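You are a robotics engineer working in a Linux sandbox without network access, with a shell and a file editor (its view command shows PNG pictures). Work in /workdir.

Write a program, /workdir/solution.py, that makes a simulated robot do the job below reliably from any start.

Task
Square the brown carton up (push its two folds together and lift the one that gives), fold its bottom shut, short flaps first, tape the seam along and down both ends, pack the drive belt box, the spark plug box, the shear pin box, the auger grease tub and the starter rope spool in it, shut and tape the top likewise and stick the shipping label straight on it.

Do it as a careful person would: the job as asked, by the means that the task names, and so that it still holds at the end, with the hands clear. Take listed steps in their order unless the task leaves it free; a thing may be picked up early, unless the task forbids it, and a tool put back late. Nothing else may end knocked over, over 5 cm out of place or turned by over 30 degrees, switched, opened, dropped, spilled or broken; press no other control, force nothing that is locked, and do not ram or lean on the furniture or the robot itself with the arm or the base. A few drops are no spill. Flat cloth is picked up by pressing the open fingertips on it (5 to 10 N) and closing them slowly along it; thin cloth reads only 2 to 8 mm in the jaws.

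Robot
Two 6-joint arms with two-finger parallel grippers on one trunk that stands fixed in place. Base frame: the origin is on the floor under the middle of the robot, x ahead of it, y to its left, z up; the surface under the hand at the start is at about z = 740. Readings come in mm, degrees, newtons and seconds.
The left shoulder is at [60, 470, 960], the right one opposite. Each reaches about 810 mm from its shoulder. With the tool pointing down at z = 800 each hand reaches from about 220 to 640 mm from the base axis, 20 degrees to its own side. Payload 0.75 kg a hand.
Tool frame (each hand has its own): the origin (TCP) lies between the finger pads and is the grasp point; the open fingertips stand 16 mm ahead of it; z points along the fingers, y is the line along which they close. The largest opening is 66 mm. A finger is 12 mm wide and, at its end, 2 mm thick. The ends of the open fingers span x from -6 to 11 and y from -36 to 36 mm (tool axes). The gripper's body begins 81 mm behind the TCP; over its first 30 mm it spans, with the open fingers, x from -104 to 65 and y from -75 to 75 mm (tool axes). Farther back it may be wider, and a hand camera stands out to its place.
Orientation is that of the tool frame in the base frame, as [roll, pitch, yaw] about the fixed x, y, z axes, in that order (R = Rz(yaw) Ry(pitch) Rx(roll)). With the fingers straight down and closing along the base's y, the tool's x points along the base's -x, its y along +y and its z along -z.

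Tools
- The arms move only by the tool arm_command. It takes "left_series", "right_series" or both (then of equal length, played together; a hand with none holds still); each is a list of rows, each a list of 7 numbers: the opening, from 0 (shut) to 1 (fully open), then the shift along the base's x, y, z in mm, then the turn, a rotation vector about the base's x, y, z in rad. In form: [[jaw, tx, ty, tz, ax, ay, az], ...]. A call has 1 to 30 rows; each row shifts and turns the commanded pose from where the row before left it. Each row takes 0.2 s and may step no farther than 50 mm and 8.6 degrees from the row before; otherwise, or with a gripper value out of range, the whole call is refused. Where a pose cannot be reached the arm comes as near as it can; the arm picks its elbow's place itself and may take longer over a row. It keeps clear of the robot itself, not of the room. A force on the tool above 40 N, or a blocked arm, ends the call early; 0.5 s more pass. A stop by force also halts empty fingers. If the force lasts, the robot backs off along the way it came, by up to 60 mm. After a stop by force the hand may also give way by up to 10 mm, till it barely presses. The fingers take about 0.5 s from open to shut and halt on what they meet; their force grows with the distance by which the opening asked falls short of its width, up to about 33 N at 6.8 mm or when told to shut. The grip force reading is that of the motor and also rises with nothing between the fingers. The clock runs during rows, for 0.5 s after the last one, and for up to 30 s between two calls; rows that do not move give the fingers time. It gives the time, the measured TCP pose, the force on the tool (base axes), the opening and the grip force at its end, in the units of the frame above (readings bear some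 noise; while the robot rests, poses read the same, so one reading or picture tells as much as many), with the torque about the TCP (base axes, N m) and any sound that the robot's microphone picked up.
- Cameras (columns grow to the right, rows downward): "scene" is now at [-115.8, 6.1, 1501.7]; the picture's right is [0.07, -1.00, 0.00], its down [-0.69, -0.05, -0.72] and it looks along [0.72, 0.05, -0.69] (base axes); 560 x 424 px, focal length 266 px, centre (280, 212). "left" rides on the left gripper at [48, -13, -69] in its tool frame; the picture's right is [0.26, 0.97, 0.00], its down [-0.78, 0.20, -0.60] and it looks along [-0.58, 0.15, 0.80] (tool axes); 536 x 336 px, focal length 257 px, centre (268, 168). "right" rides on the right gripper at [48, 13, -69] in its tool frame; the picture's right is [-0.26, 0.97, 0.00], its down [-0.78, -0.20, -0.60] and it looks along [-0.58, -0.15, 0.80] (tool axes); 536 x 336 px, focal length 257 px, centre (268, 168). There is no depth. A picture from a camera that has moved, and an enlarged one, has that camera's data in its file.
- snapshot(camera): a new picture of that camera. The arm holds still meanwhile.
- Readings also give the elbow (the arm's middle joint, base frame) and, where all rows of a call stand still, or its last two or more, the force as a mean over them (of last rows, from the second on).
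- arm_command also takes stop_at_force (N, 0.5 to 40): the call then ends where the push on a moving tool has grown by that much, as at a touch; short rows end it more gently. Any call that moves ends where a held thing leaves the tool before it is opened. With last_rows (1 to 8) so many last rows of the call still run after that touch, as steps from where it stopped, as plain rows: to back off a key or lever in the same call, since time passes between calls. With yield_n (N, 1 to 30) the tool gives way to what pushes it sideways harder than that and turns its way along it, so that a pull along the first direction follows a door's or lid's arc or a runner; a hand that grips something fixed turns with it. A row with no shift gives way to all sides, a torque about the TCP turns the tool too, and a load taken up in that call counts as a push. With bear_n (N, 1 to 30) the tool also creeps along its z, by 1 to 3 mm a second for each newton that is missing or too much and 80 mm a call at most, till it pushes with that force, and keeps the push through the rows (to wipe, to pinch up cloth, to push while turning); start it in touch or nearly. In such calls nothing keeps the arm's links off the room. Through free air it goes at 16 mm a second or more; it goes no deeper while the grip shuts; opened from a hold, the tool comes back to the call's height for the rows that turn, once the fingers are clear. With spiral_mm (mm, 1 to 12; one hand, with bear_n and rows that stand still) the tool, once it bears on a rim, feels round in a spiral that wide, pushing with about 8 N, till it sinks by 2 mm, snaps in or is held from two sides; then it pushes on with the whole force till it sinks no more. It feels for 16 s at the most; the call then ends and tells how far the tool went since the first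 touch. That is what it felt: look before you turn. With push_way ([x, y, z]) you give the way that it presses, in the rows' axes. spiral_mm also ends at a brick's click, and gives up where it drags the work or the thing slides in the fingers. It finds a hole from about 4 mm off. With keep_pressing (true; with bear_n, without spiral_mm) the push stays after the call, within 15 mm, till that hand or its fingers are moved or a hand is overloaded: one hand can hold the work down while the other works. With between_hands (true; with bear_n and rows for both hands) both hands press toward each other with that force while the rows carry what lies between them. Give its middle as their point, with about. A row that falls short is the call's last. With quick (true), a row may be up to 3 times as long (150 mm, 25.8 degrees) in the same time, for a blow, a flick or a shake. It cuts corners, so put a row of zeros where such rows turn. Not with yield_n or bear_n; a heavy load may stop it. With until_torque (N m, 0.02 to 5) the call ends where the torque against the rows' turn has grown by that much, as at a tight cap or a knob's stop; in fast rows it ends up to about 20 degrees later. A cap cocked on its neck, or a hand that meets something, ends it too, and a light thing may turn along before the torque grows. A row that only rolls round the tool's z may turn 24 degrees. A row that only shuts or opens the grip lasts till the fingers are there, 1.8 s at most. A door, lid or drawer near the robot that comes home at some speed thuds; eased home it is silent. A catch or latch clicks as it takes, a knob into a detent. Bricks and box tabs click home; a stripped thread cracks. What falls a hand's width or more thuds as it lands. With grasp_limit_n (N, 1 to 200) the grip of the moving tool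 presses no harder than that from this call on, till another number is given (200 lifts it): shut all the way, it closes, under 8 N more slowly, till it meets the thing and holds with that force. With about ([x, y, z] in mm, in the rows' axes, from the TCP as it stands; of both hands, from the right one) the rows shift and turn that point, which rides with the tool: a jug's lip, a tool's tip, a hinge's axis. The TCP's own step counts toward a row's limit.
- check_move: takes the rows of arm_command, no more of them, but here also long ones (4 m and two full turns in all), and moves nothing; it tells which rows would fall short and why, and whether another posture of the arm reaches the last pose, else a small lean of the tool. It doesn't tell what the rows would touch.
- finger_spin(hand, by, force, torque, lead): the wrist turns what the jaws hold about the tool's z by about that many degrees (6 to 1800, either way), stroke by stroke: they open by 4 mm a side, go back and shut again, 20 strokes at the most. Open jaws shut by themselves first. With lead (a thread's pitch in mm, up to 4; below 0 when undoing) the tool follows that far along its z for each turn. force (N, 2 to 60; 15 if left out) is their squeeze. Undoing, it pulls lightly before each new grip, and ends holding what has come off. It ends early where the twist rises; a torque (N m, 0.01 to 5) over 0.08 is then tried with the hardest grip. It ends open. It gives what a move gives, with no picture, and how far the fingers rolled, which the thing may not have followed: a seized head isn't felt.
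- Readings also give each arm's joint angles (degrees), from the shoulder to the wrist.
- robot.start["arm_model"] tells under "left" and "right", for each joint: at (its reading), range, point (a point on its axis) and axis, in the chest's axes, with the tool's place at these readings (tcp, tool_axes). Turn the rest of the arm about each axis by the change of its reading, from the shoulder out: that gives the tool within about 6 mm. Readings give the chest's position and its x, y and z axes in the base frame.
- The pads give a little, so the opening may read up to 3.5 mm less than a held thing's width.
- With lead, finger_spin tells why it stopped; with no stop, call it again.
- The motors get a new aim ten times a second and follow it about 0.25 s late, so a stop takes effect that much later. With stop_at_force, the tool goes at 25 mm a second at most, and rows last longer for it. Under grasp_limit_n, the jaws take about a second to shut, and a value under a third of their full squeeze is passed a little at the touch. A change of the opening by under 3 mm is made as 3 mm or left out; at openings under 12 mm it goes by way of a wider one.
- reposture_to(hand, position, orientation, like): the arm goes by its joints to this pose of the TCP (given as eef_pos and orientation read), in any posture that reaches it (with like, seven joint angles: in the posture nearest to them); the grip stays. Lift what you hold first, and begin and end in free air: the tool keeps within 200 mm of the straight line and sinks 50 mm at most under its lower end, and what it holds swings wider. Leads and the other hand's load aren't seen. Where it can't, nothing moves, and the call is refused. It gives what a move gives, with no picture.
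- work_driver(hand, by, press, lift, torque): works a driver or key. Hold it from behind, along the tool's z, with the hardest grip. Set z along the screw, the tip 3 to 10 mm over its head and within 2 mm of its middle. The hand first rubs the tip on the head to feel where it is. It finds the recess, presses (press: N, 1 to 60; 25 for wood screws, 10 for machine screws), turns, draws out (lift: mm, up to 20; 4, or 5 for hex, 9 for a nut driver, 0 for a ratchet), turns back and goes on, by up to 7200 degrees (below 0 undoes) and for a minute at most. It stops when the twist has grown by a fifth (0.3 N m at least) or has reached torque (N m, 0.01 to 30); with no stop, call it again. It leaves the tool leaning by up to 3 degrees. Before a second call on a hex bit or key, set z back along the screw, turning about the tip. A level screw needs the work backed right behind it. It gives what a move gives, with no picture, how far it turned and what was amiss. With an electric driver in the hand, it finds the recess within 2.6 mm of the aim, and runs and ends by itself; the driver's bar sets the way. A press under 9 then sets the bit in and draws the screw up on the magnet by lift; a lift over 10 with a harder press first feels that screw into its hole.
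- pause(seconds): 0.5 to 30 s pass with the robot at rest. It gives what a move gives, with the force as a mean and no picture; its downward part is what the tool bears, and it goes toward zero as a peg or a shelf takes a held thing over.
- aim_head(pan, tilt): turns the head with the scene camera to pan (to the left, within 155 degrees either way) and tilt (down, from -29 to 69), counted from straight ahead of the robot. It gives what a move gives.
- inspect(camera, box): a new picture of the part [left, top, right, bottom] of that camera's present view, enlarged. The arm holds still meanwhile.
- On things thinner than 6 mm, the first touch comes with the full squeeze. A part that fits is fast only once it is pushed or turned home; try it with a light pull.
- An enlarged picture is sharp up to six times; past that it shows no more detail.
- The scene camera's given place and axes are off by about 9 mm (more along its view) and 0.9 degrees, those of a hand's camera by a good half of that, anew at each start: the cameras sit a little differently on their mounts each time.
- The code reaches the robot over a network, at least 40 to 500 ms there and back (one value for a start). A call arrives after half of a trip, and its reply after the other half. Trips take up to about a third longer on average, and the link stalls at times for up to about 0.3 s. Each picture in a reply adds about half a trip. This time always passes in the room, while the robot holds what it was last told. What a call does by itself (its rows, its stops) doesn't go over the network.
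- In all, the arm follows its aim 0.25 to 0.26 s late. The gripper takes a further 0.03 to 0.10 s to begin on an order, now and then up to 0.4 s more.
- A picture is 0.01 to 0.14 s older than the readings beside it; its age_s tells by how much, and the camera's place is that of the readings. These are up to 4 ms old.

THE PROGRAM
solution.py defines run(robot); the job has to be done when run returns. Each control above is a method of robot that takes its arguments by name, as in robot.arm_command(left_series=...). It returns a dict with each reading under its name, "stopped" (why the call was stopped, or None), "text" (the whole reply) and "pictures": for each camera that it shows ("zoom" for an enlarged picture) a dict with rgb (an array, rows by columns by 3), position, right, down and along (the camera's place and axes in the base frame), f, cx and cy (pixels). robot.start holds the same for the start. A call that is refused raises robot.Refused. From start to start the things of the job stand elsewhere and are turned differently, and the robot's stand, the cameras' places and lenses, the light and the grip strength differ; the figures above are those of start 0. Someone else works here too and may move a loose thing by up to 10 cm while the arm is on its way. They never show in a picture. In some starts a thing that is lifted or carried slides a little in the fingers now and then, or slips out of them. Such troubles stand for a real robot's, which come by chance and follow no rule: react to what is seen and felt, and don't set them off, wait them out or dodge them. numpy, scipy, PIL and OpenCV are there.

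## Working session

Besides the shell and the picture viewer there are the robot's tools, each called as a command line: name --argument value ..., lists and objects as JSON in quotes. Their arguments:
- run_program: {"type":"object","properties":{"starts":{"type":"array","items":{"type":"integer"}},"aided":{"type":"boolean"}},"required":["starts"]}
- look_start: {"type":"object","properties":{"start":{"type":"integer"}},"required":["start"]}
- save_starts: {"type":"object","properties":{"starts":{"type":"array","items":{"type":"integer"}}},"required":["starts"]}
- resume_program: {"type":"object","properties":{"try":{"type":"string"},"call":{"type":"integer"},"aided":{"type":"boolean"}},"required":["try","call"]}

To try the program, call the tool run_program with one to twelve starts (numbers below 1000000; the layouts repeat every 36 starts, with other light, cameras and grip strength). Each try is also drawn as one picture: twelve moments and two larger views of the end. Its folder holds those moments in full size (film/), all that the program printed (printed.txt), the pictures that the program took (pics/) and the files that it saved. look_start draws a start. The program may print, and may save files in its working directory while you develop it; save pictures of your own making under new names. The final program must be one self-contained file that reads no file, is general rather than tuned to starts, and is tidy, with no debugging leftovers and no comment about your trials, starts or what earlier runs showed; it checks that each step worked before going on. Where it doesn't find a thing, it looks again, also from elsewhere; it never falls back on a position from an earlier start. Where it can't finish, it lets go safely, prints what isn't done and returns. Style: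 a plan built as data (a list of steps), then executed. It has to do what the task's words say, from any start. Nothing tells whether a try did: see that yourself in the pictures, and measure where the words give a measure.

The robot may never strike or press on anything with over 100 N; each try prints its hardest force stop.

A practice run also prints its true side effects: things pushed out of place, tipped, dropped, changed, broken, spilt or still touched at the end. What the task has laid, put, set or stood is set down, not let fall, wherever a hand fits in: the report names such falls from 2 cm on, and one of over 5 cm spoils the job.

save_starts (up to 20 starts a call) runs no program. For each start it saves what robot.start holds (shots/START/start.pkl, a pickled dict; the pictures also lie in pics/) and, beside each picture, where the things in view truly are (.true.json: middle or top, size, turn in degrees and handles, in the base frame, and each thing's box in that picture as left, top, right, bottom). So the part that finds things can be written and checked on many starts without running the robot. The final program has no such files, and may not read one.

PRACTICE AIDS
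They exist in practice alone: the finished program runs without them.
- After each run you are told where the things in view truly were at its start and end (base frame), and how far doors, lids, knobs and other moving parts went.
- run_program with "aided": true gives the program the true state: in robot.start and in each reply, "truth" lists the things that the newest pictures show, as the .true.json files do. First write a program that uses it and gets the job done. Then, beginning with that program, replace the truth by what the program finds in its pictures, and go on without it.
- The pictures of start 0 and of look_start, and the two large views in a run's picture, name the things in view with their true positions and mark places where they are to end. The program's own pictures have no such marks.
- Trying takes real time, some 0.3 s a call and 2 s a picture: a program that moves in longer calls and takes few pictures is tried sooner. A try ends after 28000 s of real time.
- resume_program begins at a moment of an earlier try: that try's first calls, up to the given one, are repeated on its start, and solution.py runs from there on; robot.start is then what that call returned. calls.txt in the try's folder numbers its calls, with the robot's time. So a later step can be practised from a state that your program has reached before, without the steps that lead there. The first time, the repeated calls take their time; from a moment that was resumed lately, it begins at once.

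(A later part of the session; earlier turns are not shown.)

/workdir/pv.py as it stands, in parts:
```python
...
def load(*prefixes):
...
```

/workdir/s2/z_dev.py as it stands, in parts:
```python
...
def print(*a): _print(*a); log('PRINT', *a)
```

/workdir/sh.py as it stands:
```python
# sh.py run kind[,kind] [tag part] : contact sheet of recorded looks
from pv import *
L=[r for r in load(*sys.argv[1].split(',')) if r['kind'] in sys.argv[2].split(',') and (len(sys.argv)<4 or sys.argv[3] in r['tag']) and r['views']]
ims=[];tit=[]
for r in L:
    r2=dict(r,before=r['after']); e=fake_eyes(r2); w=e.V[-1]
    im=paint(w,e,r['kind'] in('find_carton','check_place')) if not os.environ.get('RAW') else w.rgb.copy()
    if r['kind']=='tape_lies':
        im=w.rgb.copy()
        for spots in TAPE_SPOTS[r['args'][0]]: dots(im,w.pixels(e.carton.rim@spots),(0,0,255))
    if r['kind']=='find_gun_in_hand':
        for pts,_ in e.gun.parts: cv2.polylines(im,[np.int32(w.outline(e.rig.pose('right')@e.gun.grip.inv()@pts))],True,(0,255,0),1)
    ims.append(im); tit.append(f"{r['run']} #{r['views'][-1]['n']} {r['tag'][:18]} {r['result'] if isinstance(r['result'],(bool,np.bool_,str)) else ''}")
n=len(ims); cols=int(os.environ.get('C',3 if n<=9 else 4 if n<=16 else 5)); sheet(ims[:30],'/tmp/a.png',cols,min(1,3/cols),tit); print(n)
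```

```bash
cd /workdir; grep -n -B12 -A6 'PRINT Trouble' runs/096_start121/log.txt | cut -c1-170 | sed -n 1,22p; echo; awk '/== 31/,/== 32/' runs/096_start121/log.txt | cut -c1-175; for s in 121 122 123 124; do grep -A9 "finish taping its" runs/096_start$s/log.txt | grep find_carton | cut -c1-200; done
```

```text
358-  #354 |l 422 83 888 e -2 -6 4 F 0 -3 6 w0 |r 278 -62 892 e 5 2 8 F 6 7 2 w0 || 351 15 843 m135 t93 up1.00 fl [  0. -37.   0. -37.] far [nan nan nan 90.] 
359-  #356 |l 415 79 950 e 4 3 -3 F 0 1 -3 w0 |r 282 -53 947 e -3 -2 -6 F 0 0 -4 w0 || 347 15 843 m135 t93 up1.00 fl [  0. -18.   0. -19.] far [nan nan nan 90.] 
360-  #357 |l 355 445 1022 e -1 1 -2 F 4 0 1 w0 |r 354 -444 1022 e -2 0 -2 F 4 2 1 w0 || 347 15 843 m135 t93 up1.00 fl [  0. -18.   0. -19.] far [nan nan nan nan] 
361-   find_carton #358 1.7s  q 0.72 345 14 844 m134 t92 up1.00 fl [  2. -18.  -2. -18.] | expected 348 12 844 m135 t90 up1.00 fl [  2. -17.  -1. -17.] | true 347 15 843 
362-== 20 pack the drive belt box #358 t844 real 1414
363-   find #359 0.1s  q 0.96 drive belt box 425 431 753 -6 err 1 -3 0 0 
364-  #360 |l 430 430 827 e 1 -1 2 F -4 1 1 w66 || 347 15 843 m135 t93 up1.00 fl [  0. -18.   0. -19.] far [nan nan nan 90.] 
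365-   check_place #361 0.1s  Good drive belt box 425 431 753 -6 err 1 -3 0 0
366-  #362 |l 429 432 784 e -1 1 -1 F 2 0 2 w66 || 347 15 843 m135 t93 up1.00 fl [ nan -18.   0. -19.] far [nan nan nan 90.] 
367-  #363 |l 424 431 750 e 0 -1 0 F 1 0 2 w66 
368-  #364 |l 423 431 747 e -1 0 -3 F 1 1 1 w0 
369-  #365 |l 423 430 747 e 0 0 0 F 1 0 2 w66 
370:PRINT Trouble as I pack the drive belt box: the jaws have missed the drive belt box.
371-  #366 |l 431 429 841 e 2 0 4 F -1 0 -3 w66 
372-  #367 |l 355 446 1022 e -1 2 -2 F 5 0 2 w66 || none 
373-   find_carton #368 1.1s  q 0.72 345 14 844 m134 t92 up1.00 fl [  2. -18.  -2. -18.] | expected 345 14 844 m134 t92 up1.00 fl [  2. -18.  -2. -18.] | true 347 15 843 
374-   find #371 0.3s  q -0.30 -1.00 0.79 tape gun 534 -608 769 15 err -4 -1 0 0 
375-   find #371 0.2s  q 0.32 -1.00 1.00 label 614 -437 815 18 err -4 -1 0 -2 
376-   find #371 0.0s  q 0.95 -1.00 -1.00 drive belt box 499 406 753 -5 err 2 -3 0 0 
--
581-  #569 |r 164 56 993 e 12 -4 9 F -9 9 0 w22 
582-  #570 |r 158 63 984 e 7 4 25 F -15 10 16 w22 

== 31 tape the top to the other end #549 t1280 real 2000
   find_gun_in_hand #550 0.2s  [-207.    33.5   -6.4] droop 55 roller err 0 -3 -4
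  #551 |l 427 9 924 e 0 2 3 F -4 5 0 w0 || 386 -66 843 m156 t93 up1.00 fl [nan 90. 90. 90.] far [nan nan 90. 90.] 
  #552 |l 427 6 920 e 0 -1 -1 F 2 0 2 w0 
   check_place #553 0.2s  Carton 
  #554 |l 434 -30 851 e 0 1 3 F 0 2 5 w0 || 386 -66 843 m156 t93 up1.00 fl [90. 90. 90. 90.] far [nan nan nan 90.] 
  #555 |l 434 -30 851 e 0 -1 -1 F 1 -1 20 w0 
  #556 |l 433 -31 851 e 0 -1 -1 F 4 -2 29 w0 
  #557 |r 482 -89 1105 e 2 3 0 F -8 -4 -8 w22 
  #558 |r 481 -92 1103 e 1 0 -2 F 8 6 2 w22 
   find_gun_in_hand #559 0.1s  [-209.2   33.5   -9.4] droop 55 roller err 0 -1 -5
  #560 |r 481 -90 1109 e 0 -1 2 F -6 -4 -8 w22 || 386 -66 843 m156 t93 up1.00 fl [nan 90. 90. 90.] far [nan nan 90. 90.] 
  #561 |r 479 -89 1055 e -2 1 -1 F 8 5 -1 w22 
  #562 |r 475 -87 1045 e -1 1 -6 F 5 2 12 w22 rip
  #563 |r 402 -55 1048 e -2 -1 -6 F 6 3 3 w22 rip, rip, rip
  #564 |r 318 -18 1050 e -3 -4 -6 F 2 2 0 w22 rip, rip
  #565 |r 237 27 1037 e -1 0 -7 F 1 -6 -1 w22 rip, rip
  #566 |r 224 24 1068 e -1 -2 4 F 1 1 -6 w22 
  #567 |r 160 57 1034 e 0 1 -4 F 2 -7 -6 w22 
  #568 |r 141 64 984 e 2 -2 -1 F 2 -4 -3 w22 
  #569 |r 164 56 993 e 12 -4 9 F -9 9 0 w22 
  #570 |r 158 63 984 e 7 4 25 F -15 10 16 w22 
  #571 |r 168 44 921 e 20 -7 -4 F -4 1 -2 w23 rip
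  #572 |r 152 60 973 e -1 1 3 F 0 -1 -8 w23 
  #573 |r 191 43 1030 e 1 1 1 F 0 3 -7 w23 
  #574 |r 220 27 1088 e -1 -1 -1 F 0 0 -7 w23 
  #575 |r 268 8 1133 e 0 1 1 F 0 0 -6 w23 snap
  #576 |r 357 -444 1023 e 1 0 -1 F 5 0 -3 w22 
  #577 |l 427 7 916 e 1 0 -5 F 5 -5 -3 w0 
  #578 |l 359 444 1025 e 2 0 1 F 5 -1 1 w0 || 386 -66 843 m156 t93 up1.00 fl [nan 90. 90. nan] far [nan nan nan nan] 
   find_carton #579 0.5s  q 0.61 384 -68 844 m156 t92 up1.00 fl [90. 90. 90. 90.] | expected 384 -68 844 m156 t92 up1.00 fl [90. 90. 90. 90.] | true 386 -66 843 m156 t93 up1.0
   tape_lies #580 0.0s  False
PRINT Trouble as I tape the top to the other end: the tape has not taken all along.
   find_carton #581 0.4s  q 0.61 384 -68 844 m156 t92 up1.00 fl [90. 90. 90. 90.] | expected 384 -68 844 m156 t92 up1.00 fl [90. 90. 90. 90.] | true 386 -66 843 m156 t93 up1.0
  #582 |r 413 -607 987 e 0 -2 -2 F -5 2 -5 w22 || none 
  #583 |r 349 -622 821 e 3 1 3 F 1 0 1 w22 
  #584 |r 334 -627 753 e -1 -1 0 F -1 1 14 w22 
  #585 |r 334 -627 754 e 0 0 0 F 2 -1 0 w50 
  #586 |r 335 -624 861 e 1 2 -2 F -1 1 -3 w50 
  #587 |r 356 -446 1024 e -1 -2 0 F 1 -1 -4 w50 || 386 -66 843 m156 t93 up1.00 fl [nan 90. 90. nan] far [nan nan nan nan] 
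   find #588 0.1s  q 0.94 tape gun 534 -608 769 15 err -4 -4 0 -1 
   find #591 0.3s  q -1.00 -1.00 0.79 tape gun 534 -608 769 15 err -4 -4 0 -1 
   find #591 0.2s  q 0.32 -1.00 1.00 label 614 -437 815 18 err -4 -1 0 -2 
   find #592 0.1s  q 0.94 tape gun 534 -608 769 15 err -4 -4 0 -1 
  #593 |r 335 -625 830 e -1 1 -3 F 1 -1 3 w50 || none 
   check_place #594 0.1s  Gun tape gun 534 -608 769 15 err -4 -4 0 -1
  #595 |r 334 -626 753 e -1 0 0 F 2 -1 1 w50 
  #596 |r 335 -627 753 e 0 0 0 F -3 2 0 w50 
  #597 |r 336 -627 753 e 1 -1 0 F -4 1 0 w22 
  #599 |r 428 -603 918 e 1 -1 1 F -6 1 -5 w22 
  #601 |r 426 -604 997 e 0 -2 0 F 0 0 -8 w22 
  #602 |r 357 -443 1024 e 1 1 0 F 4 0 -2 w22 || 386 -66 843 m156 t93 up1.00 fl [nan 90. 90. nan] far [nan nan nan nan] 
   find_gun_in_hand #603 0.2s  [-204.4   33.5   -8.3] droop 55 roller err -1 1 -2
   find_gun_in_hand #604 0.2s  [-204.    33.5   -9. ] droop 55 roller err -2 2 0
  #605 |l 429 6 918 e 3 -1 -3 F -5 4 1 w0 || 386 -66 843 m156 t93 up1.00 fl [nan 90. 90. 90.] far [nan nan 90. 90.] 
  #606 |l 427 7 921 e 0 -1 0 F 5 -5 -1 w0 
   check_place #607 0.2s  Carton 
  #608 |l 432 -31 851 e -2 -1 3 F 2 -1 3 w0 || 386 -66 843 m156 t93 up1.00 fl [90. 90. 90. 90.] far [nan nan nan 90.] 
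  #609 |l 432 -30 851 e 0 0 -1 F 0 0 25 w0 
  #610 |l 432 -30 851 e -1 0 0 F 0 0 27 w0 
  #611 |r 481 -89 1104 e 1 0 2 F -7 -4 -8 w22 
   find_gun_in_hand #612 0.1s  [-207.    33.5   -9. ] droop 56 roller err 0 4 -4
  #613 |r 482 -89 1105 e 1 0 0 F -7 -5 -9 w22 || 386 -66 843 m156 t93 up1.00 fl [nan 90. 90. 90.] far [nan nan 90. 90.] 
  #614 |r 479 -91 1051 e -2 -2 -2 F 8 6 -2 w22 
  #615 |r 475 -86 1043 e -1 1 -5 F 2 -1 8 w22 rip
  #616 |r 401 -55 1047 e -3 0 -5 F 6 5 4 w22 rip, rip, rip
  #617 |r 318 -17 1048 e -3 0 -5 F 4 6 2 w22 rip, rip
  #618 |r 236 25 1036 e -2 3 -7 F 0 -6 -2 w22 rip, rip
  #619 |r 226 26 1064 e 0 2 2 F 1 0 -7 w22 
  #620 |r 159 55 1036 e -1 1 -1 F 2 -7 -6 w22 
  #621 |r 142 62 981 e 2 -1 -2 F 1 -5 -4 w22 
  #622 |r 163 52 990 e 10 -6 7 F -8 10 -1 w22 rip
  #623 |r 170 52 958 e 17 -7 -1 F -6 3 -2 w23 rip
  #624 |r 171 53 940 e 16 -8 -3 F -6 1 -2 w23 snap, rip
  #625 |r 151 56 967 e -3 -1 -1 F 0 0 -7 w23 
  #626 |r 191 43 1031 e 0 2 4 F -1 0 -7 w23 
  #627 |r 221 27 1088 e 1 0 1 F 0 0 -6 w23 snap
  #628 |r 269 6 1130 e 1 0 1 F 0 0 -8 w23 
  #629 |r 356 -446 1021 e 0 -2 -3 F 4 0 -2 w23 
  #630 |l 427 8 918 e 0 0 -3 F 4 -5 -1 w0 
  #631 |l 356 443 1023 e 0 -1 -1 F 5 0 1 w0 || 386 -66 843 m156 t93 up1.00 fl [nan 90. 90. nan] far [nan nan nan nan] 
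   find_carton #632 0.4s  q 0.61 384 -68 844 m156 t92 up1.00 fl [90. 90. 90. 90.] | expected 384 -68 844 m156 t92 up1.00 fl [90. 90. 90. 90.] | true 386 -66 843 m156 t93 up1.0
   tape_lies #633 0.0s  True
== 32 put the tape gun back #633 t1480 real 2397
   find_carton #265 0.7s  q 0.66 390 -68 917 m156 t88 up1.00 fl [90. 90. 90. 90.] | expected 392 -62 917 m162 t88 up1.00 fl [90. 90. 90. 90.] | true 391 -66 917 m156 t87 up1.00 fl [90. 90. 90. nan]
   find_carton #549 0.6s  q 0.66 384 -68 844 m156 t92 up1.00 fl [90. 90. 90. 90.] | expected 392 -62 844 m162 t94 up1.00 fl [90. 90. 90. 90.] | true 386 -66 843 m156 t93 up1.00 fl [nan 90. 90. nan]
   find_carton #573 0.9s  q 0.65 386 -71 844 m156 t92 up1.00 fl [90. 90. 90. 90.] | expected 392 -62 844 m162 t90 up1.00 fl [90. 90. 90. 90.] | true 376 -75 843 m156 t91 up1.00 fl [nan 90. 90. nan]
   find_carton #358 1.1s  q 0.66 388 -69 917 m156 t88 up1.00 fl [90. 90. 90. 90.] | expected 392 -62 917 m162 t88 up1.00 fl [90. 90. 90. 90.] | true 389 -67 917 m157 t87 up1.00 fl [90. 90. 90. nan]
   find_carton #633 0.6s  q 0.68 387 -69 844 m155 t92 up1.00 fl [90. 90. 90. 90.] | expected 392 -62 844 m162 t92 up1.00 fl [90. 90. 90. 90.] | true 389 -68 843 m155 t91 up1.00 fl [nan 90. 90. nan]
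   find_carton #264 0.6s  q 0.64 392 -72 917 m156 t88 up1.00 fl [90. 90. 90. 90.] | expected 392 -62 917 m162 t88 up1.00 fl [90. 90. 90. 90.] | true 384 -73 917 m157 t87 up1.00 fl [90. 90. 90. nan]
   find_carton #522 0.7s  q 0.65 387 -72 844 m155 t91 up1.00 fl [90. 90. 90. 90.] | expected 392 -62 844 m162 t91 up1.00 fl [90. 90. 90. 90.] | true 380 -72 843 m156 t91 up1.00 fl [nan 90. 90. nan]
```

```bash
cd /workdir; grep -n -B10 -A6 'PRINT Trouble' runs/096_start123/log.txt | cut -c1-190; python3 sh.py 096 tape_lies
```

```text
95-   find #105 0.0s  q 0.89 -1.00 -1.00 shear pin box 440 456 754 1 err 1 -3 0 2 
96-   find #105 0.0s  q 0.66 -1.00 -1.00 auger grease tub 307 544 758 0 err 1 -3 0 0 
97-   find #105 0.2s  q 0.69 0.87 -1.00 starter rope spool 512 85 755 0 err -4 -3 0 0 
98-  #106 |l 505 90 828 e -1 0 4 F -5 4 1 w66 || 361 -153 746 m75 t2 up-0.00 fl [ 0.  0. nan nan] far [ 0.  0. nan  0.] 
99-  #107 |l 506 91 824 e 1 0 0 F -7 5 0 w66 
100-   check_place #108 0.1s  Good starter rope spool 512 85 755 0 err -4 -3 0 0
101-  #109 |l 504 92 783 e 0 0 -1 F 1 -1 1 w66 
102-  #110 |l 513 83 752 e 0 -1 1 F -5 4 2 w66 
103-  #111 |l 513 82 751 e 0 -1 0 F -3 4 3 w0 
104-  #112 |l 514 81 751 e 1 0 0 F -2 2 1 w66 
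105:PRINT Trouble as I make room for the carton: the jaws have missed the starter rope spool.
106-  #113 |l 499 93 837 e -4 1 -1 F 5 -4 -2 w66 
107-  #114 |l 359 445 1023 e 2 1 -1 F 5 -1 1 w66 || 360 -153 747 m75 t2 up-0.00 fl [nan nan nan  0.] far [nan nan nan  0.] 
108-   find_carton #115 0.3s  q 0.55 359 -155 746 m75 t2 up0.00 fl [0. 0. 0. 0.] | expected 359 -154 746 m75 t2 up0.00 fl [0. 0. 0. 0.] | true 360 -153 747 m75 t2 up-0.00 fl [nan nan nan  0.
109-   find #118 0.4s  q 0.00 -1.00 0.90 tape gun 511 -448 769 11 err -2 6 0 2 
110-   find #118 0.2s  q 0.36 -1.00 1.00 label 583 -447 815 -21 err -4 -1 0 -1 
111-   find #118 0.1s  q -1.00 0.96 0.70 drive belt box 578 -106 753 98 err -2 -2 0 0 
--
303-   find_gun_in_hand #291 0.2s  [-203.2   33.5   -8.3] droop 56 roller err 3 1 -3
304-  #292 |r 564 -150 1035 e 1 1 2 F -9 -2 -6 w22 || 345 103 918 m128 t87 up1.00 fl [nan 90. 90. 90.] far [nan  0. nan  0.] 
305-  #293 |r 554 -140 957 e -1 -1 -2 F 0 0 -1 w22 
306-  #294 |r 543 -125 959 e -2 3 -1 F 13 -4 -5 w22 || 345 104 918 m128 t87 up1.00 fl [nan 90. 90. 90.] far [nan  0. nan  0.] rip
307-  #295 |r 543 -121 973 e -3 6 -3 F 4 -4 -8 w22 rip
308-  #296 |r 543 -120 996 e -4 6 -2 F 4 -4 -8 w22 rip
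309-  #297 |r 539 -116 1043 e 1 1 0 F 0 0 -8 w22 
310-  #298 |r 503 -75 1086 e -1 0 1 F 1 0 -7 w22 
311-   !! clock: 556.3 stopped in row 4 (left hand): the force on the tool passed its limit at 40 N (the readings are from after the stop); the commanded pose is now the measured one
312-  #299 |r 500 -70 1066 e 0 0 -8 F -3 -2 -5 w22 || 344 104 917 m128 t87 up1.00 fl [nan 90. 90. 90.] far [nan  0. nan  0.] rip
313:PRINT Trouble as I tape the bottom from one end: a move ended early: stopped in row 4 (left hand): the force on the tool passed its limit at 40 N (the readings are from after the stop); 
314-  #300 |r 497 -103 1149 e 3 -2 6 F 0 0 -8 w22 || 345 103 917 m128 t87 up1.00 fl [nan 90. 90. 90.] far [nan  0. nan  0.] snap
315-  #301 |l 315 139 1038 e 11 -15 33 F 0 -1 -2 w66 
316-  #302 |r 356 -441 1021 e 0 3 -3 F 5 1 -3 w22 |l 356 443 1025 e -1 -1 1 F 1 -1 -4 w66 || 345 104 917 m128 t87 up1.00 fl [nan 90. 90. 90.] far [nan nan nan  0.] 
317-   find_carton #303 0.8s  q 0.70 344 101 917 m127 t88 up1.00 fl [90. 87. 90. 88.] | expected 345 100 917 m128 t88 up1.00 fl [90. 90. 90. 90.] | true 344 104 917 m128 t87 up1.00 fl [90. 9
318-  #304 |r 390 -429 988 e 1 0 0 F -4 -1 -5 w22 || 344 104 917 m128 t87 up1.00 fl [90. 90. nan 90.] far [-0. nan nan  0.] 
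319-  #305 |r 322 -448 819 e 0 1 1 F 0 0 1 w22 
17
```

View /tmp/a.png

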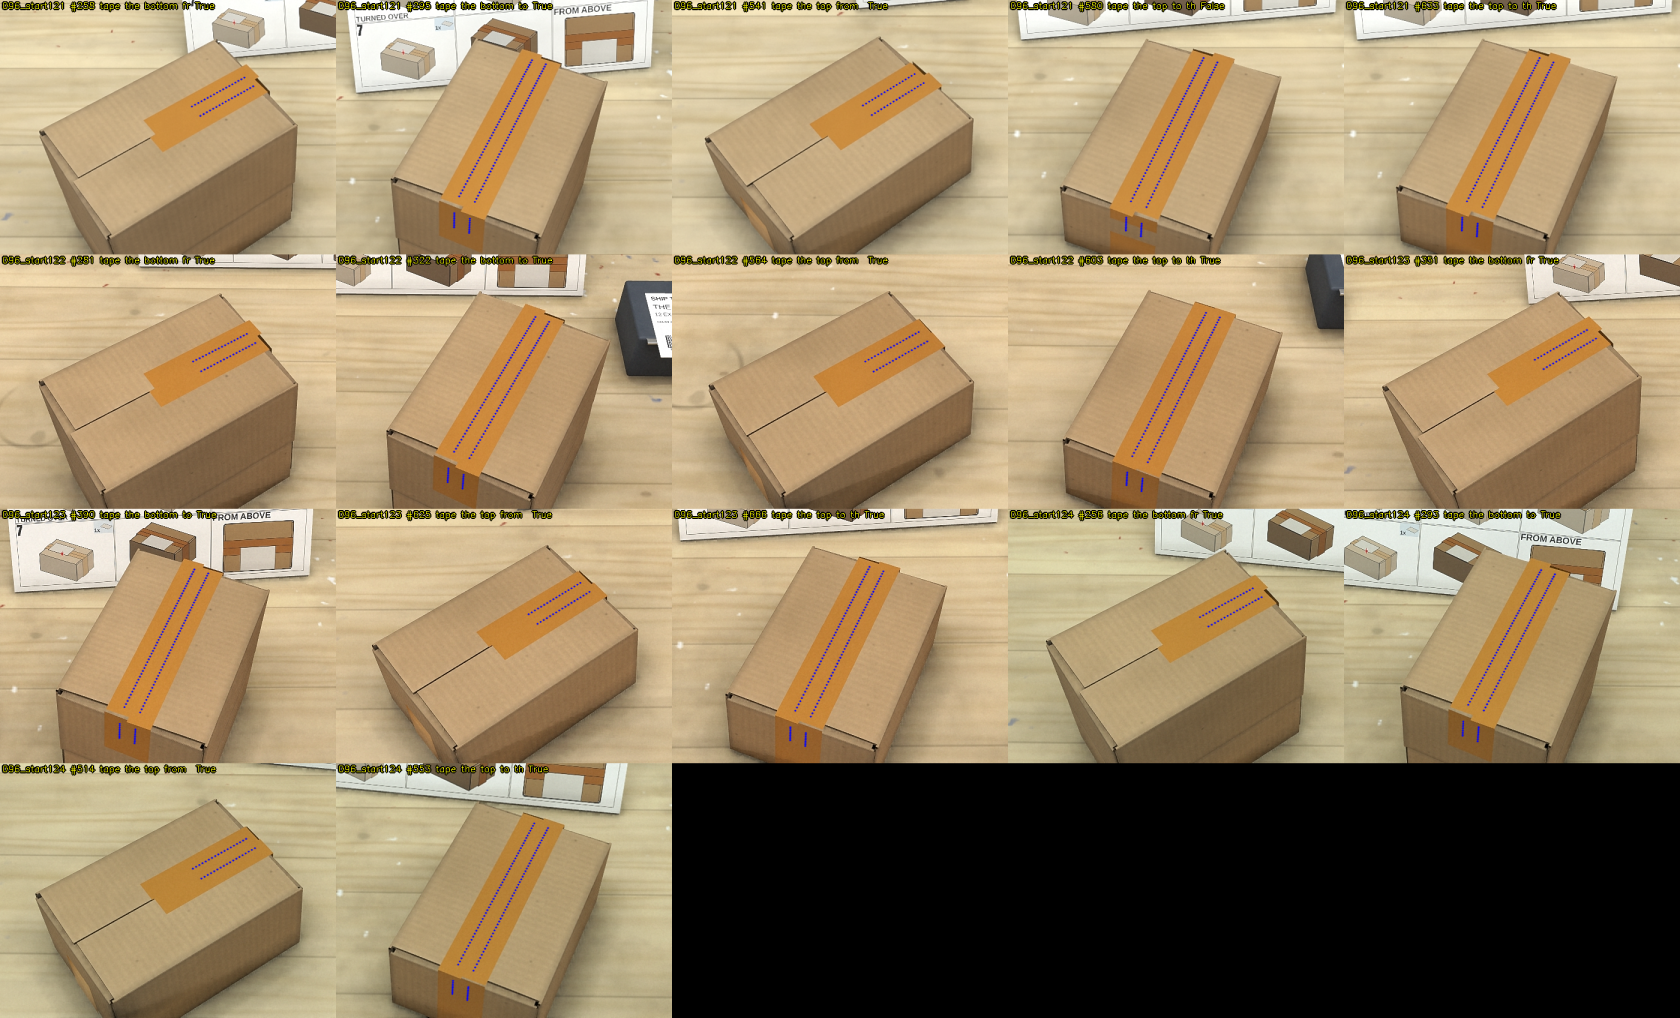

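```bash
cd /workdir; sed -n 292,304p runs/096_start123/log.txt | cut -c1-150; sed -n 319,362p runs/096_start123/log.txt | cut -c1-150; python3 - <<'EOF'
import pickle,glob,numpy as np
for d in sorted(glob.glob('/workdir/runs/09[56]_*')):
    H=pickle.load(open(d+'/hist.pkl','rb'))
    out={}
    last=None
    for n,name,tag,r in H:
        if tag.startswith('tape the') and 'left_contact_force' in r:
            f=np.linalg.norm(r['left_contact_force']); out.setdefault(tag,[]).append(round(f))
    print(d[-12:])
    for k,v in out.items(): print('   ',k[9:],[x for x in v if x>17])
EOF
```

```text
  #281 |r 356 -443 1023 e 0 1 -1 F 4 1 -3 w22 
   find_gun_in_hand #282 0.1s  [-204.    33.5   -6.4] droop 55 roller err 1 -2 -4
== 13 tape the bottom from one end #282 t529 real 1009
   find_gun_in_hand #283 0.1s  [-204.    33.5   -6.4] droop 55 roller err 1 -2 -4
  #284 |l 318 136 995 e 0 0 -6 F 1 0 1 w66 || 345 101 917 m128 t87 up1.00 fl [nan 49. 89. 47.] far [nan  1.  0. -0.] 
  #285 |l 317 135 1000 e 0 -1 -1 F 1 -1 -3 w66 
   check_place #286 0.2s  Carton 
  #287 |l 320 135 931 e 2 -1 11 F 0 0 12 w66 || 346 103 917 m128 t87 up1.00 fl [89. 78. 89. 78.] far [-0. nan nan nan] 
  #288 |l 318 137 922 e -2 2 -9 F 3 -4 16 w65 || 345 104 918 m128 t87 up1.00 fl [90. 90. 90. 90.] far [-0. nan nan nan] 
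  #289 |l 318 137 922 e -2 2 -9 F 6 -6 23 w66 
  #290 |r 562 -153 1034 e -1 -1 1 F -8 -1 -5 w22 
   find_gun_in_hand #291 0.2s  [-203.2   33.5   -8.3] droop 56 roller err 3 1 -3
  #292 |r 564 -150 1035 e 1 1 2 F -9 -2 -6 w22 || 345 103 918 m128 t87 up1.00 fl [nan 90. 90. 90.] far [nan  0. nan  0.] 
  #305 |r 322 -448 819 e 0 1 1 F 0 0 1 w22 
  #306 |r 311 -455 754 e -1 -2 1 F -2 -1 19 w22 
  #307 |r 310 -455 751 e -1 0 -2 F 1 0 2 w50 
  #308 |r 313 -451 863 e 2 2 0 F 1 1 -3 w50 
  #309 |r 355 -445 1023 e -1 -1 -1 F 1 1 -3 w50 
   find #310 0.2s  q 0.94 tape gun 510 -431 769 16 err -2 -6 0 -2 
   find #313 0.2s  q 0.00 -1.00 0.92 tape gun 510 -433 769 16 err -2 -8 0 -2 
   find #313 0.1s  q 0.36 -1.00 1.00 label 583 -447 815 -21 err -4 -1 0 -1 
   find #313 0.0s  q 0.96 -1.00 -1.00 drive belt box 594 430 753 -6 err 1 -3 0 0 
   find #313 0.1s  q 0.93 -1.00 -1.00 spark plug box 426 548 752 12 err 2 -1 0 0 
   find #313 0.0s  q 0.89 -1.00 -1.00 shear pin box 440 456 754 2 err 1 -3 0 2 
   find #313 0.0s  q 0.67 -1.00 -1.00 auger grease tub 307 545 758 0 err 1 -2 0 0 
   find #313 0.1s  q 0.97 -1.00 -1.00 starter rope spool 546 546 755 0 err -2 -2 0 0 
   find #314 0.4s  q 0.94 tape gun 510 -431 769 16 err -2 -6 0 -2 
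  #315 |r 311 -455 834 e -1 -1 1 F 0 1 3 w50 || 345 104 917 m128 t87 up1.00 fl [nan 90. 90. 90.] far [nan nan nan  0.] 
   check_place #316 0.1s  Gun tape gun 510 -431 769 16 err -2 -6 0 -2
  #317 |r 312 -455 753 e 0 -1 0 F 2 -1 3 w50 
  #318 |r 313 -455 752 e 0 0 -2 F 2 -1 9 w22 
  #320 |r 401 -421 919 e 0 1 1 F -5 -2 -5 w22 || 345 103 917 m128 t87 up1.00 fl [nan 90. 90. 90.] far [nan nan nan  0.] 
  #322 |r 401 -421 996 e 0 0 -1 F 0 0 -6 w22 || 345 104 917 m128 t87 up1.00 fl [nan 90. 90. 90.] far [nan nan nan  0.] 
  #323 |r 357 -445 1024 e 0 -1 0 F 5 0 -4 w22 
   find_gun_in_hand #324 0.1s  [-204.4   33.5   -8.3] droop 56 roller err 1 -1 -4
   find_gun_in_hand #325 0.1s  [-204.    33.5   -9. ] droop 56 roller err 2 -1 -4
  #326 |l 317 140 993 e -1 3 -8 F -1 0 3 w66 || 345 103 917 m128 t87 up1.00 fl [nan 90. 90. 90.] far [nan  0.  0.  0.] 
  #327 |l 318 133 1002 e 1 -4 0 F 0 0 -3 w66 
  #328 |l 318 139 1002 e 1 2 1 F 3 -6 0 w66 
   check_place #329 0.2s  Carton 
  #330 |l 319 138 921 e 1 0 2 F 0 1 8 w66 || 345 103 917 m128 t87 up1.00 fl [90. 90. 90. 90.] far [-0. nan nan nan] 
  #331 |l 319 138 921 e 0 0 0 F 2 -3 22 w66 
  #332 |l 319 138 921 e 0 0 0 F 1 -2 31 w66 
  #333 |r 563 -153 1033 e 1 -2 0 F -8 -3 -6 w22 
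   find_gun_in_hand #334 0.1s  [-204.    33.5   -9.4] droop 56 roller err 3 -1 -5
  #335 |r 562 -150 1029 e -1 1 -5 F 9 3 -3 w22 || 345 102 917 m128 t87 up1.00 fl [nan 90. 90. 90.] far [nan  0. nan  0.] 
  #336 |r 554 -139 964 e 1 1 4 F 2 0 -2 w22 || 346 102 917 m128 t87 up1.00 fl [nan 90. 90. 90.] far [nan  0. nan  0.] 
  #337 |r 541 -126 959 e -3 2 -1 F 13 -5 -5 w22 rip
  #338 |r 541 -121 975 e -5 6 -2 F 4 -5 -8 w22 rip
  #339 |r 542 -120 997 e -5 6 -3 F 4 -6 -8 w22 rip
  #340 |r 537 -117 1044 e 1 -1 1 F 1 0 -8 w22 
  #341 |r 502 -73 1085 e -2 1 0 F 2 1 -7 w22 
  #342 |r 498 -66 1064 e -2 3 -10 F 2 0 4 w22 rip
  #343 |r 456 -6 1086 e -1 3 -9 F -6 -7 -4 w22 rip, rip, rip
  #344 |r 416 46 1099 e -1 4 -6 F -5 -9 -4 w22 rip, rip
  #345 |r 439 13 1133 e 1 0 -1 F 0 1 -6 w22 
  #346 |r 486 -52 1144 e 1 -1 0 F 10 7 0 w22 snap
095_start110
    bottom from one end [18, 22, 23, 23, 24, 25, 25, 26, 25, 26, 24, 25, 27, 27, 26, 26]
    bottom to the other end [24, 29, 28, 28, 28, 28, 26, 28, 27, 26, 27, 28, 27, 27, 25, 26, 25, 26, 26, 27, 27, 26, 26]
    top from one end [25, 29, 28, 29, 28, 29, 27, 27, 26, 25, 26, 25, 27, 27, 27]
    top to the other end [24, 27, 27, 28, 27, 26, 26, 26, 27, 25, 27, 25, 26, 26, 26, 26, 26, 26, 26, 27, 26]
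095_start115
    bottom from one end [18, 28, 30, 30, 30, 32, 31, 30, 29, 28, 27, 28, 29, 30, 29, 29]
    bottom to the other end [26, 27, 27, 25, 26, 26, 25, 25, 26, 25, 26, 25, 25, 26, 25, 25, 25, 25, 25, 25]
    top from one end [33, 32, 31, 31, 31, 30, 29, 30, 28, 24, 25, 25, 27, 26, 27]
    top to the other end [25, 27, 27, 28, 27, 27, 27, 27, 29, 26, 26, 26, 26, 26, 27, 26, 25, 26, 26, 25, 25, 26, 27]
095_start116
    bottom from one end [19, 26, 27, 27, 27, 29, 28, 28, 27, 28, 27, 29, 28, 29, 29, 29]
    bottom to the other end [22, 28, 28, 29, 28, 28, 28, 29, 28, 28, 28, 28, 28, 28, 28, 29, 28, 28, 27, 28]
    top from one end [25, 26, 26, 27, 28, 28, 28, 27, 27, 26, 27, 27, 28, 26, 27]
    top to the other end [24, 28, 28, 27, 28, 27, 27, 27, 27, 27, 26, 28, 28, 27, 26, 27, 27, 27, 27, 28, 28, 26, 27]
095_start118
    bottom from one end [23, 29, 29, 31, 29, 29, 32, 30, 30, 28, 28, 28, 29, 29, 30, 29, 30]
    bottom to the other end [25, 26, 26, 26, 25, 25, 25, 25, 25, 25, 25, 25, 25, 25, 26, 25, 25, 25, 24, 25, 24]
    top from one end [25, 26, 26, 26, 27, 28, 28, 27, 26, 27, 27, 27, 27, 29, 28, 28]
    top to the other end [22, 25, 26, 27, 26, 26, 26, 27, 25, 26, 25, 26, 25, 26, 25, 26, 26, 26, 26, 26, 26]
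096_start121
    bottom from one end [27, 27, 27, 28, 28, 29, 29, 26, 26, 27, 27, 27, 27, 27, 28]
    bottom to the other end [23, 31, 30, 27, 29, 29, 28, 28, 29, 29, 28, 29, 28, 28, 29, 29, 29, 28, 29, 28, 28]
    top from one end [24, 27, 26, 27, 28, 27, 26, 26, 25, 25, 26, 26, 26, 26, 26]
    top to the other end [20, 30, 31, 30, 31, 30, 30, 30, 31, 30, 29, 30, 31, 29, 30, 30, 30, 30, 30, 30, 29, 25, 27, 28, 27, 27, 27, 27, 27, 28, 29, 27, 27, 27, 28, 27, 29, 28, 27, 27, 28]
096_start122
    bottom from one end [20, 26, 26, 26, 26, 28, 27, 28, 26, 26, 26, 27, 27, 28, 28, 29]
    bottom to the other end [25, 28, 26, 28, 27, 26, 26, 27, 27, 27, 26, 28, 27, 27, 27, 27, 27, 27, 27, 26, 25]
    top from one end [31, 29, 28, 29, 31, 30, 28, 28, 28, 27, 28, 28, 28, 29, 28]
    top to the other end [26, 25, 25, 26, 26, 26, 25, 26, 26, 26, 26, 26, 26, 26, 25, 25, 26, 26, 27, 26, 26]
096_start123
    bottom from one end [25, 25, 25, 24, 27, 26, 28, 26, 26, 22, 31, 30, 30, 28, 32, 30, 30, 28, 28, 27, 29, 29, 29, 28, 29]
    bottom to the other end [26, 29, 27, 27, 27, 27, 26, 27, 27, 27, 26, 26, 27, 28, 27, 25, 26, 26, 26, 26, 26, 25, 25]
    top from one end [25, 24, 24, 24, 24, 24, 23, 26, 25, 26, 24, 25, 24, 24, 25, 25, 26, 25]
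    top to the other end [22, 28, 28, 29, 29, 28, 29, 29, 27, 29, 28, 28, 27, 28, 27, 27, 27, 26, 28, 27, 27, 27, 27]
096_start124
    bottom from one end [23, 27, 26, 27, 26, 27, 27, 27, 25, 26, 25, 26, 26, 27, 26, 26]
    bottom to the other end [26, 27, 29, 28, 28, 26, 26, 25, 27, 27, 26, 27, 26, 26, 26, 26, 26, 26, 25, 26]
    top from one end [29, 30, 30, 29, 30, 30, 30, 28, 28, 27, 29, 28, 29, 28, 28]
    top to the other end [24, 25, 28, 27, 27, 28, 27, 28, 28, 28, 27, 27, 26, 27, 28, 28, 27, 27, 27, 28, 27, 28]
```

```bash
cd /workdir; cat gt.py; python3 gt.py 096_start121 "top to the other" | cut -c1-150 | head -70
```

```text
# gt.py run [title part] : true and believed roller in the carton's frame, call by call, during the strokes
from pv import *
d=glob.glob('runs/'+sys.argv[1]+'*')[0]; H=pickle.load(open(d+'/hist.pkl','rb')); S=pickle.load(open(d+'/states.pkl','rb')); arms=thaw(list(S.values())[-1][3])
G_={r['views'][-1]['n']:(thaw(r['after']['gun']).grip,thaw(r['after']['carton'])) for r in looks(sys.argv[1]) if r['kind']=='find_gun_in_hand'}
rig=object.__new__(Rig); rig.arms=arms; rig.reply={}; C=None; grip=None; last=None
for n,name,tag,r in H:
    rig.reply.update(r); T={t['name']:t for t in r.get('truth',[])}
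    C=true_carton(T) or C; grip,BC=G_.get(n,(grip,grip and BC))
    if tag.startswith('tape the') and (len(sys.argv)<3 or sys.argv[2] in tag) and 'red tape gun' in T and name=='arm_command':
        P=rig.pose('right'); G=true_gun(T['red tape gun'],-P.R[:,1]); g=G.inv()@P; K=C.rim.inv()@G; B=BC.rim.inv()@P@grip.inv()
        if K.p[2]>45 or abs(K.p[1])>100: continue
        if tag!=last: print(tag); last=tag
        print(n,'roller',I(K.p),'bel',I(B.p),'lean %.0f'%np.degrees(np.arctan2(K.R[0,0],-K.R[2,0])),'droop %.0f'%np.degrees(np.arcsin(g.R[0,2])),'F',I(C.rim.R.T@rig.reply['right_contact_force']),'rim',I((BC.rim.inv()@C.rim).p),r.get('heard') or '')
tape the top to the other end
561 roller -45 0 23 bel -46 -1 18 lean 5 droop 55 F -5 -8 -1 rim -1 -3 -1 
562 roller -40 4 14 bel -41 -1 8 lean 5 droop 54 F -4 -4 12 rim -1 -3 -1 rip
563 roller 22 4 14 bel 20 1 8 lean -0 droop 54 F -4 -5 3 rim -1 -3 -1 rip, rip, rip
564 roller 62 6 13 bel 59 3 8 lean -15 droop 54 F -1 -3 0 rim -1 -3 -1 rip, rip
565 roller 102 -1 13 bel 101 -5 8 lean -31 droop 54 F -4 5 -1 rim -1 -3 -1 rip, rip
567 roller 144 3 32 bel 144 -2 26 lean -45 droop 54 F -4 6 -6 rim -1 -3 -1 
568 roller 139 5 3 bel 137 0 -3 lean -54 droop 54 F -3 3 -3 rim -1 -3 -1 
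569 roller 122 6 6 bel 113 -3 6 lean -52 droop 53 F 12 -5 0 rim -1 -3 -1 
570 roller 123 6 5 bel 117 -16 0 lean -55 droop 49 F 18 -3 16 rim -1 -3 -1 
571 roller 126 34 -73 bel 105 11 -66 lean -48 droop 48 F 4 1 -2 rim -1 -3 -1 rip
572 roller 167 19 -36 bel 147 -5 -32 lean -40 droop 48 F 0 1 -7 rim -1 -3 -1 
573 roller 167 9 2 bel 149 -5 1 lean -26 droop 50 F 1 -2 -7 rim -1 -3 -1 
614 roller -48 7 22 bel -48 1 17 lean 4 droop 53 F -5 -8 -2 rim -1 -3 -1 
615 roller -41 4 14 bel -41 -1 9 lean 5 droop 54 F -2 0 8 rim -1 -3 -1 rip
616 roller 22 6 14 bel 21 0 9 lean -0 droop 54 F -3 -7 4 rim -1 -3 -1 rip, rip, rip
617 roller 59 8 14 bel 59 0 9 lean -16 droop 53 F -1 -7 2 rim -1 -3 -1 rip, rip
618 roller 102 1 13 bel 102 -5 8 lean -31 droop 54 F -3 6 -2 rim -1 -3 -1 rip, rip
619 roller 113 2 41 bel 112 -6 37 lean -31 droop 53 F 0 0 -7 rim -1 -3 -1 
620 roller 147 7 33 bel 145 -2 29 lean -44 droop 53 F -4 6 -6 rim -1 -3 -1 
621 roller 139 7 1 bel 136 -1 -3 lean -54 droop 53 F -3 4 -4 rim -1 -3 -1 
622 roller 126 10 0 bel 115 0 3 lean -50 droop 53 F 11 -6 -1 rim -1 -3 -1 rip
623 roller 127 8 -39 bel 110 2 -29 lean -47 droop 53 F 6 -1 -2 rim -1 -3 -1 rip
624 roller 128 6 -57 bel 110 0 -47 lean -47 droop 53 F 6 1 -2 rim -1 -2 -1 snap, rip
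625 roller 164 7 -42 bel 147 1 -35 lean -41 droop 53 F 0 0 -7 rim -1 -2 -1 
626 roller 171 -1 2 bel 151 -7 4 lean -25 droop 53 F 1 0 -7 rim -1 -2 -1 
```

```bash
cd /workdir; for r in 089_start37 089_start40 089_start83 095_start110 095_start115 095_start116 095_start118 096_start121 096_start122 096_start123 096_start124; do echo $r; python3 gt.py $r "to the other" | awk '/^tape/{print; n=0; next} $3>118 && $3<133 && $5<12 && n<3 {print "   ",$0; n++}' | cut -c1-110; done 2>&1
```

```text
089_start37
089_start40
tape the bottom to the other end
    267 roller 126 -6 -15 bel 114 -3 -5 lean -52 droop 50 F 11 -7 -4 rim -1 2 0 rip
    268 roller 125 -3 -38 bel 112 -1 -26 lean -51 droop 50 F 6 0 -2 rim -1 2 0 rip
    269 roller 126 -5 -57 bel 111 -1 -44 lean -50 droop 50 F 8 -1 -1 rim -1 2 0 
tape the top to the other end
    535 roller 127 2 -17 bel 112 2 -6 lean -52 droop 51 F 11 -6 -5 rim -3 1 -1 rip
    536 roller 125 1 -37 bel 111 0 -27 lean -52 droop 51 F 7 1 -1 rim -3 1 -1 rip
    537 roller 127 -3 -54 bel 111 -1 -44 lean -52 droop 51 F 9 0 -2 rim -3 1 -1 rip, snap, rip
089_start83
tape the bottom to the other end
    257 roller 127 -3 -22 bel 116 -1 -2 lean -58 droop 56 F 13 -7 -4 rim 0 -2 0 rip
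    258 roller 126 0 -47 bel 116 0 -28 lean -58 droop 56 F 12 -1 -2 rim 0 -2 0 rip
    259 roller 126 -3 -63 bel 116 -1 -44 lean -58 droop 56 F 10 -1 -1 rim 0 -2 0 
tape the top to the other end
    527 roller 127 0 -13 bel 111 0 -2 lean -52 droop 52 F 12 -6 -4 rim -2 -2 -1 rip
    528 roller 128 0 -39 bel 111 1 -28 lean -51 droop 52 F 9 2 0 rim -2 -2 -1 rip
    529 roller 127 -2 -56 bel 111 -1 -44 lean -51 droop 53 F 9 -1 -1 rim -2 -2 -1 snap, rip
095_start110
tape the bottom to the other end
    273 roller 126 0 -12 bel 113 -5 1 lean -51 droop 49 F 14 -8 -3 rim 0 3 0 rip
    274 roller 127 1 -38 bel 113 -3 -24 lean -50 droop 49 F 8 -1 -1 rim 0 3 0 rip
    275 roller 126 3 -57 bel 112 0 -44 lean -51 droop 50 F 7 -2 -1 rim 0 3 0 rip
tape the top to the other end
    557 roller 127 -8 -18 bel 116 -2 -3 lean -51 droop 53 F 14 -7 -5 rim -1 3 -1 rip
    558 roller 126 -5 -43 bel 116 0 -28 lean -51 droop 53 F 11 -1 -1 rim -1 3 -1 rip
    559 roller 126 -6 -59 bel 115 0 -45 lean -51 droop 53 F 11 0 -1 rim -1 3 -1 snap, rip
095_start115
tape the bottom to the other end
    350 roller 127 -1 -22 bel 114 -1 -5 lean -56 droop 56 F 12 -8 -5 rim -1 -5 0 rip
    351 roller 127 4 -46 bel 114 -1 -26 lean -55 droop 54 F 9 0 -1 rim -1 -4 0 rip
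    352 roller 127 7 -64 bel 113 -1 -44 lean -55 droop 54 F 9 -1 -1 rim -1 -4 0 
tape the top to the other end
    624 roller 127 0 -18 bel 113 -2 -4 lean -52 droop 55 F 13 -8 -4 rim -2 -3 -1 rip
    625 roller 127 4 -39 bel 112 -2 -23 lean -52 droop 55 F 9 0 -1 rim -2 -4 -1 rip
    626 roller 129 8 -62 bel 112 -1 -45 lean -51 droop 54 F 9 -1 -1 rim -2 -4 -1 snap, rip
095_start116
tape the bottom to the other end
    277 roller 125 0 1 bel 116 -5 6 lean -54 droop 51 F 13 -8 0 rim -2 -2 0 rip
    278 roller 126 -1 -39 bel 109 -2 -28 lean -51 droop 51 F 7 0 -2 rim -2 -2 0 rip, rip
    279 roller 127 3 -58 bel 109 -1 -45 lean -50 droop 50 F 5 -1 -2 rim -2 -2 0 
tape the top to the other end
    548 roller 126 -3 -14 bel 110 2 -5 lean -52 droop 51 F 12 -7 -4 rim -3 -2 -1 rip
    549 roller 126 -4 -36 bel 109 0 -28 lean -52 droop 50 F 7 1 -2 rim -3 -2 -1 rip
    550 roller 126 -6 -52 bel 109 -1 -43 lean -52 droop 51 F 8 0 -1 rim -3 -2 -1 rip, snap, rip
095_start118
tape the bottom to the other end
    301 roller 128 4 -17 bel 113 1 -2 lean -55 droop 52 F 11 -8 -4 rim 0 4 0 rip
    302 roller 126 0 -38 bel 113 -2 -24 lean -56 droop 53 F 10 -2 -1 rim 0 4 0 rip
    303 roller 127 0 -60 bel 113 -1 -46 lean -55 droop 53 F 10 -2 -1 rim 0 4 0 rip
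tape the top to the other end
    591 roller 127 -2 -24 bel 119 -2 -4 lean -50 droop 53 F 13 -6 -3 rim -1 4 -1 rip
    592 roller 131 8 -51 bel 115 0 -26 lean -48 droop 51 F 11 -1 -1 rim -1 4 -1 rip
    593 roller 130 7 -72 bel 115 0 -46 lean -48 droop 51 F 10 0 -1 rim -1 4 -1 snap, rip, rip
096_start121
tape the bottom to the other end
    284 roller 126 1 -14 bel 113 0 -1 lean -56 droop 53 F 11 -6 -4 rim 0 -4 0 rip
    285 roller 127 2 -41 bel 114 0 -27 lean -55 droop 53 F 9 0 -2 rim 0 -3 0 rip
    286 roller 127 1 -58 bel 114 0 -44 lean -55 droop 53 F 9 -1 -2 rim 0 -3 0 
tape the top to the other end
    569 roller 122 6 6 bel 113 -3 6 lean -52 droop 53 F 12 -5 0 rim -1 -3 -1 
    570 roller 123 6 5 bel 117 -16 0 lean -55 droop 49 F 18 -3 16 rim -1 -3 -1 
    571 roller 126 34 -73 bel 105 11 -66 lean -48 droop 48 F 4 1 -2 rim -1 -3 -1 rip
096_start122
tape the bottom to the other end
    311 roller 127 0 -20 bel 118 -2 -2 lean -50 droop 54 F 12 -6 -4 rim 9 8 0 rip
    312 roller 125 -3 -45 bel 117 -2 -28 lean -50 droop 55 F 11 0 -1 rim 9 8 0 rip
    313 roller 126 0 -63 bel 117 -1 -45 lean -50 droop 54 F 10 -1 0 rim 8 8 0 
tape the top to the other end
    592 roller 126 -2 -15 bel 112 1 -4 lean -48 droop 53 F 11 -6 -5 rim 8 7 -1 rip
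    593 roller 126 0 -36 bel 112 2 -25 lean -47 droop 52 F 7 1 -1 rim 8 7 -1 rip
    594 roller 127 -1 -57 bel 112 0 -46 lean -47 droop 52 F 8 -1 -2 rim 8 7 -1 rip, snap, rip
096_start123
tape the bottom to the other end
    379 roller 126 0 -14 bel 113 -2 -2 lean -57 droop 55 F 10 -5 -6 rim 0 -3 0 rip
    380 roller 127 2 -41 bel 113 0 -26 lean -55 droop 55 F 10 -1 -1 rim 0 -3 0 rip
    381 roller 126 0 -57 bel 113 -1 -44 lean -56 droop 55 F 8 0 -2 rim 0 -3 0 
tape the top to the other end
    655 roller 127 -1 -12 bel 111 -1 -3 lean -49 droop 55 F 11 -7 -4 rim -1 -2 -1 rip
    656 roller 126 1 -34 bel 111 1 -26 lean -48 droop 55 F 8 0 -1 rim -1 -2 -1 rip
    657 roller 127 1 -54 bel 111 0 -44 lean -48 droop 54 F 8 1 0 rim -1 -2 -1 rip, snap, rip
096_start124
tape the bottom to the other end
    282 roller 126 1 -19 bel 113 0 -3 lean -55 droop 54 F 12 -7 -4 rim 7 1 0 rip
    283 roller 125 2 -40 bel 112 -1 -24 lean -55 droop 54 F 7 -2 -1 rim 7 1 0 rip
    284 roller 127 3 -62 bel 112 0 -45 lean -54 droop 53 F 7 -1 -1 rim 7 1 0 
tape the top to the other end
    542 roller 128 3 -16 bel 111 2 -4 lean -48 droop 55 F 9 -7 -5 rim 6 3 -1 rip
    543 roller 127 6 -40 bel 109 2 -26 lean -47 droop 55 F 5 3 -2 rim 6 3 -1 rip
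    544 roller 129 5 -59 bel 109 0 -44 lean -46 droop 54 F 7 0 -2 rim 6 3 -1 snap, rip
```

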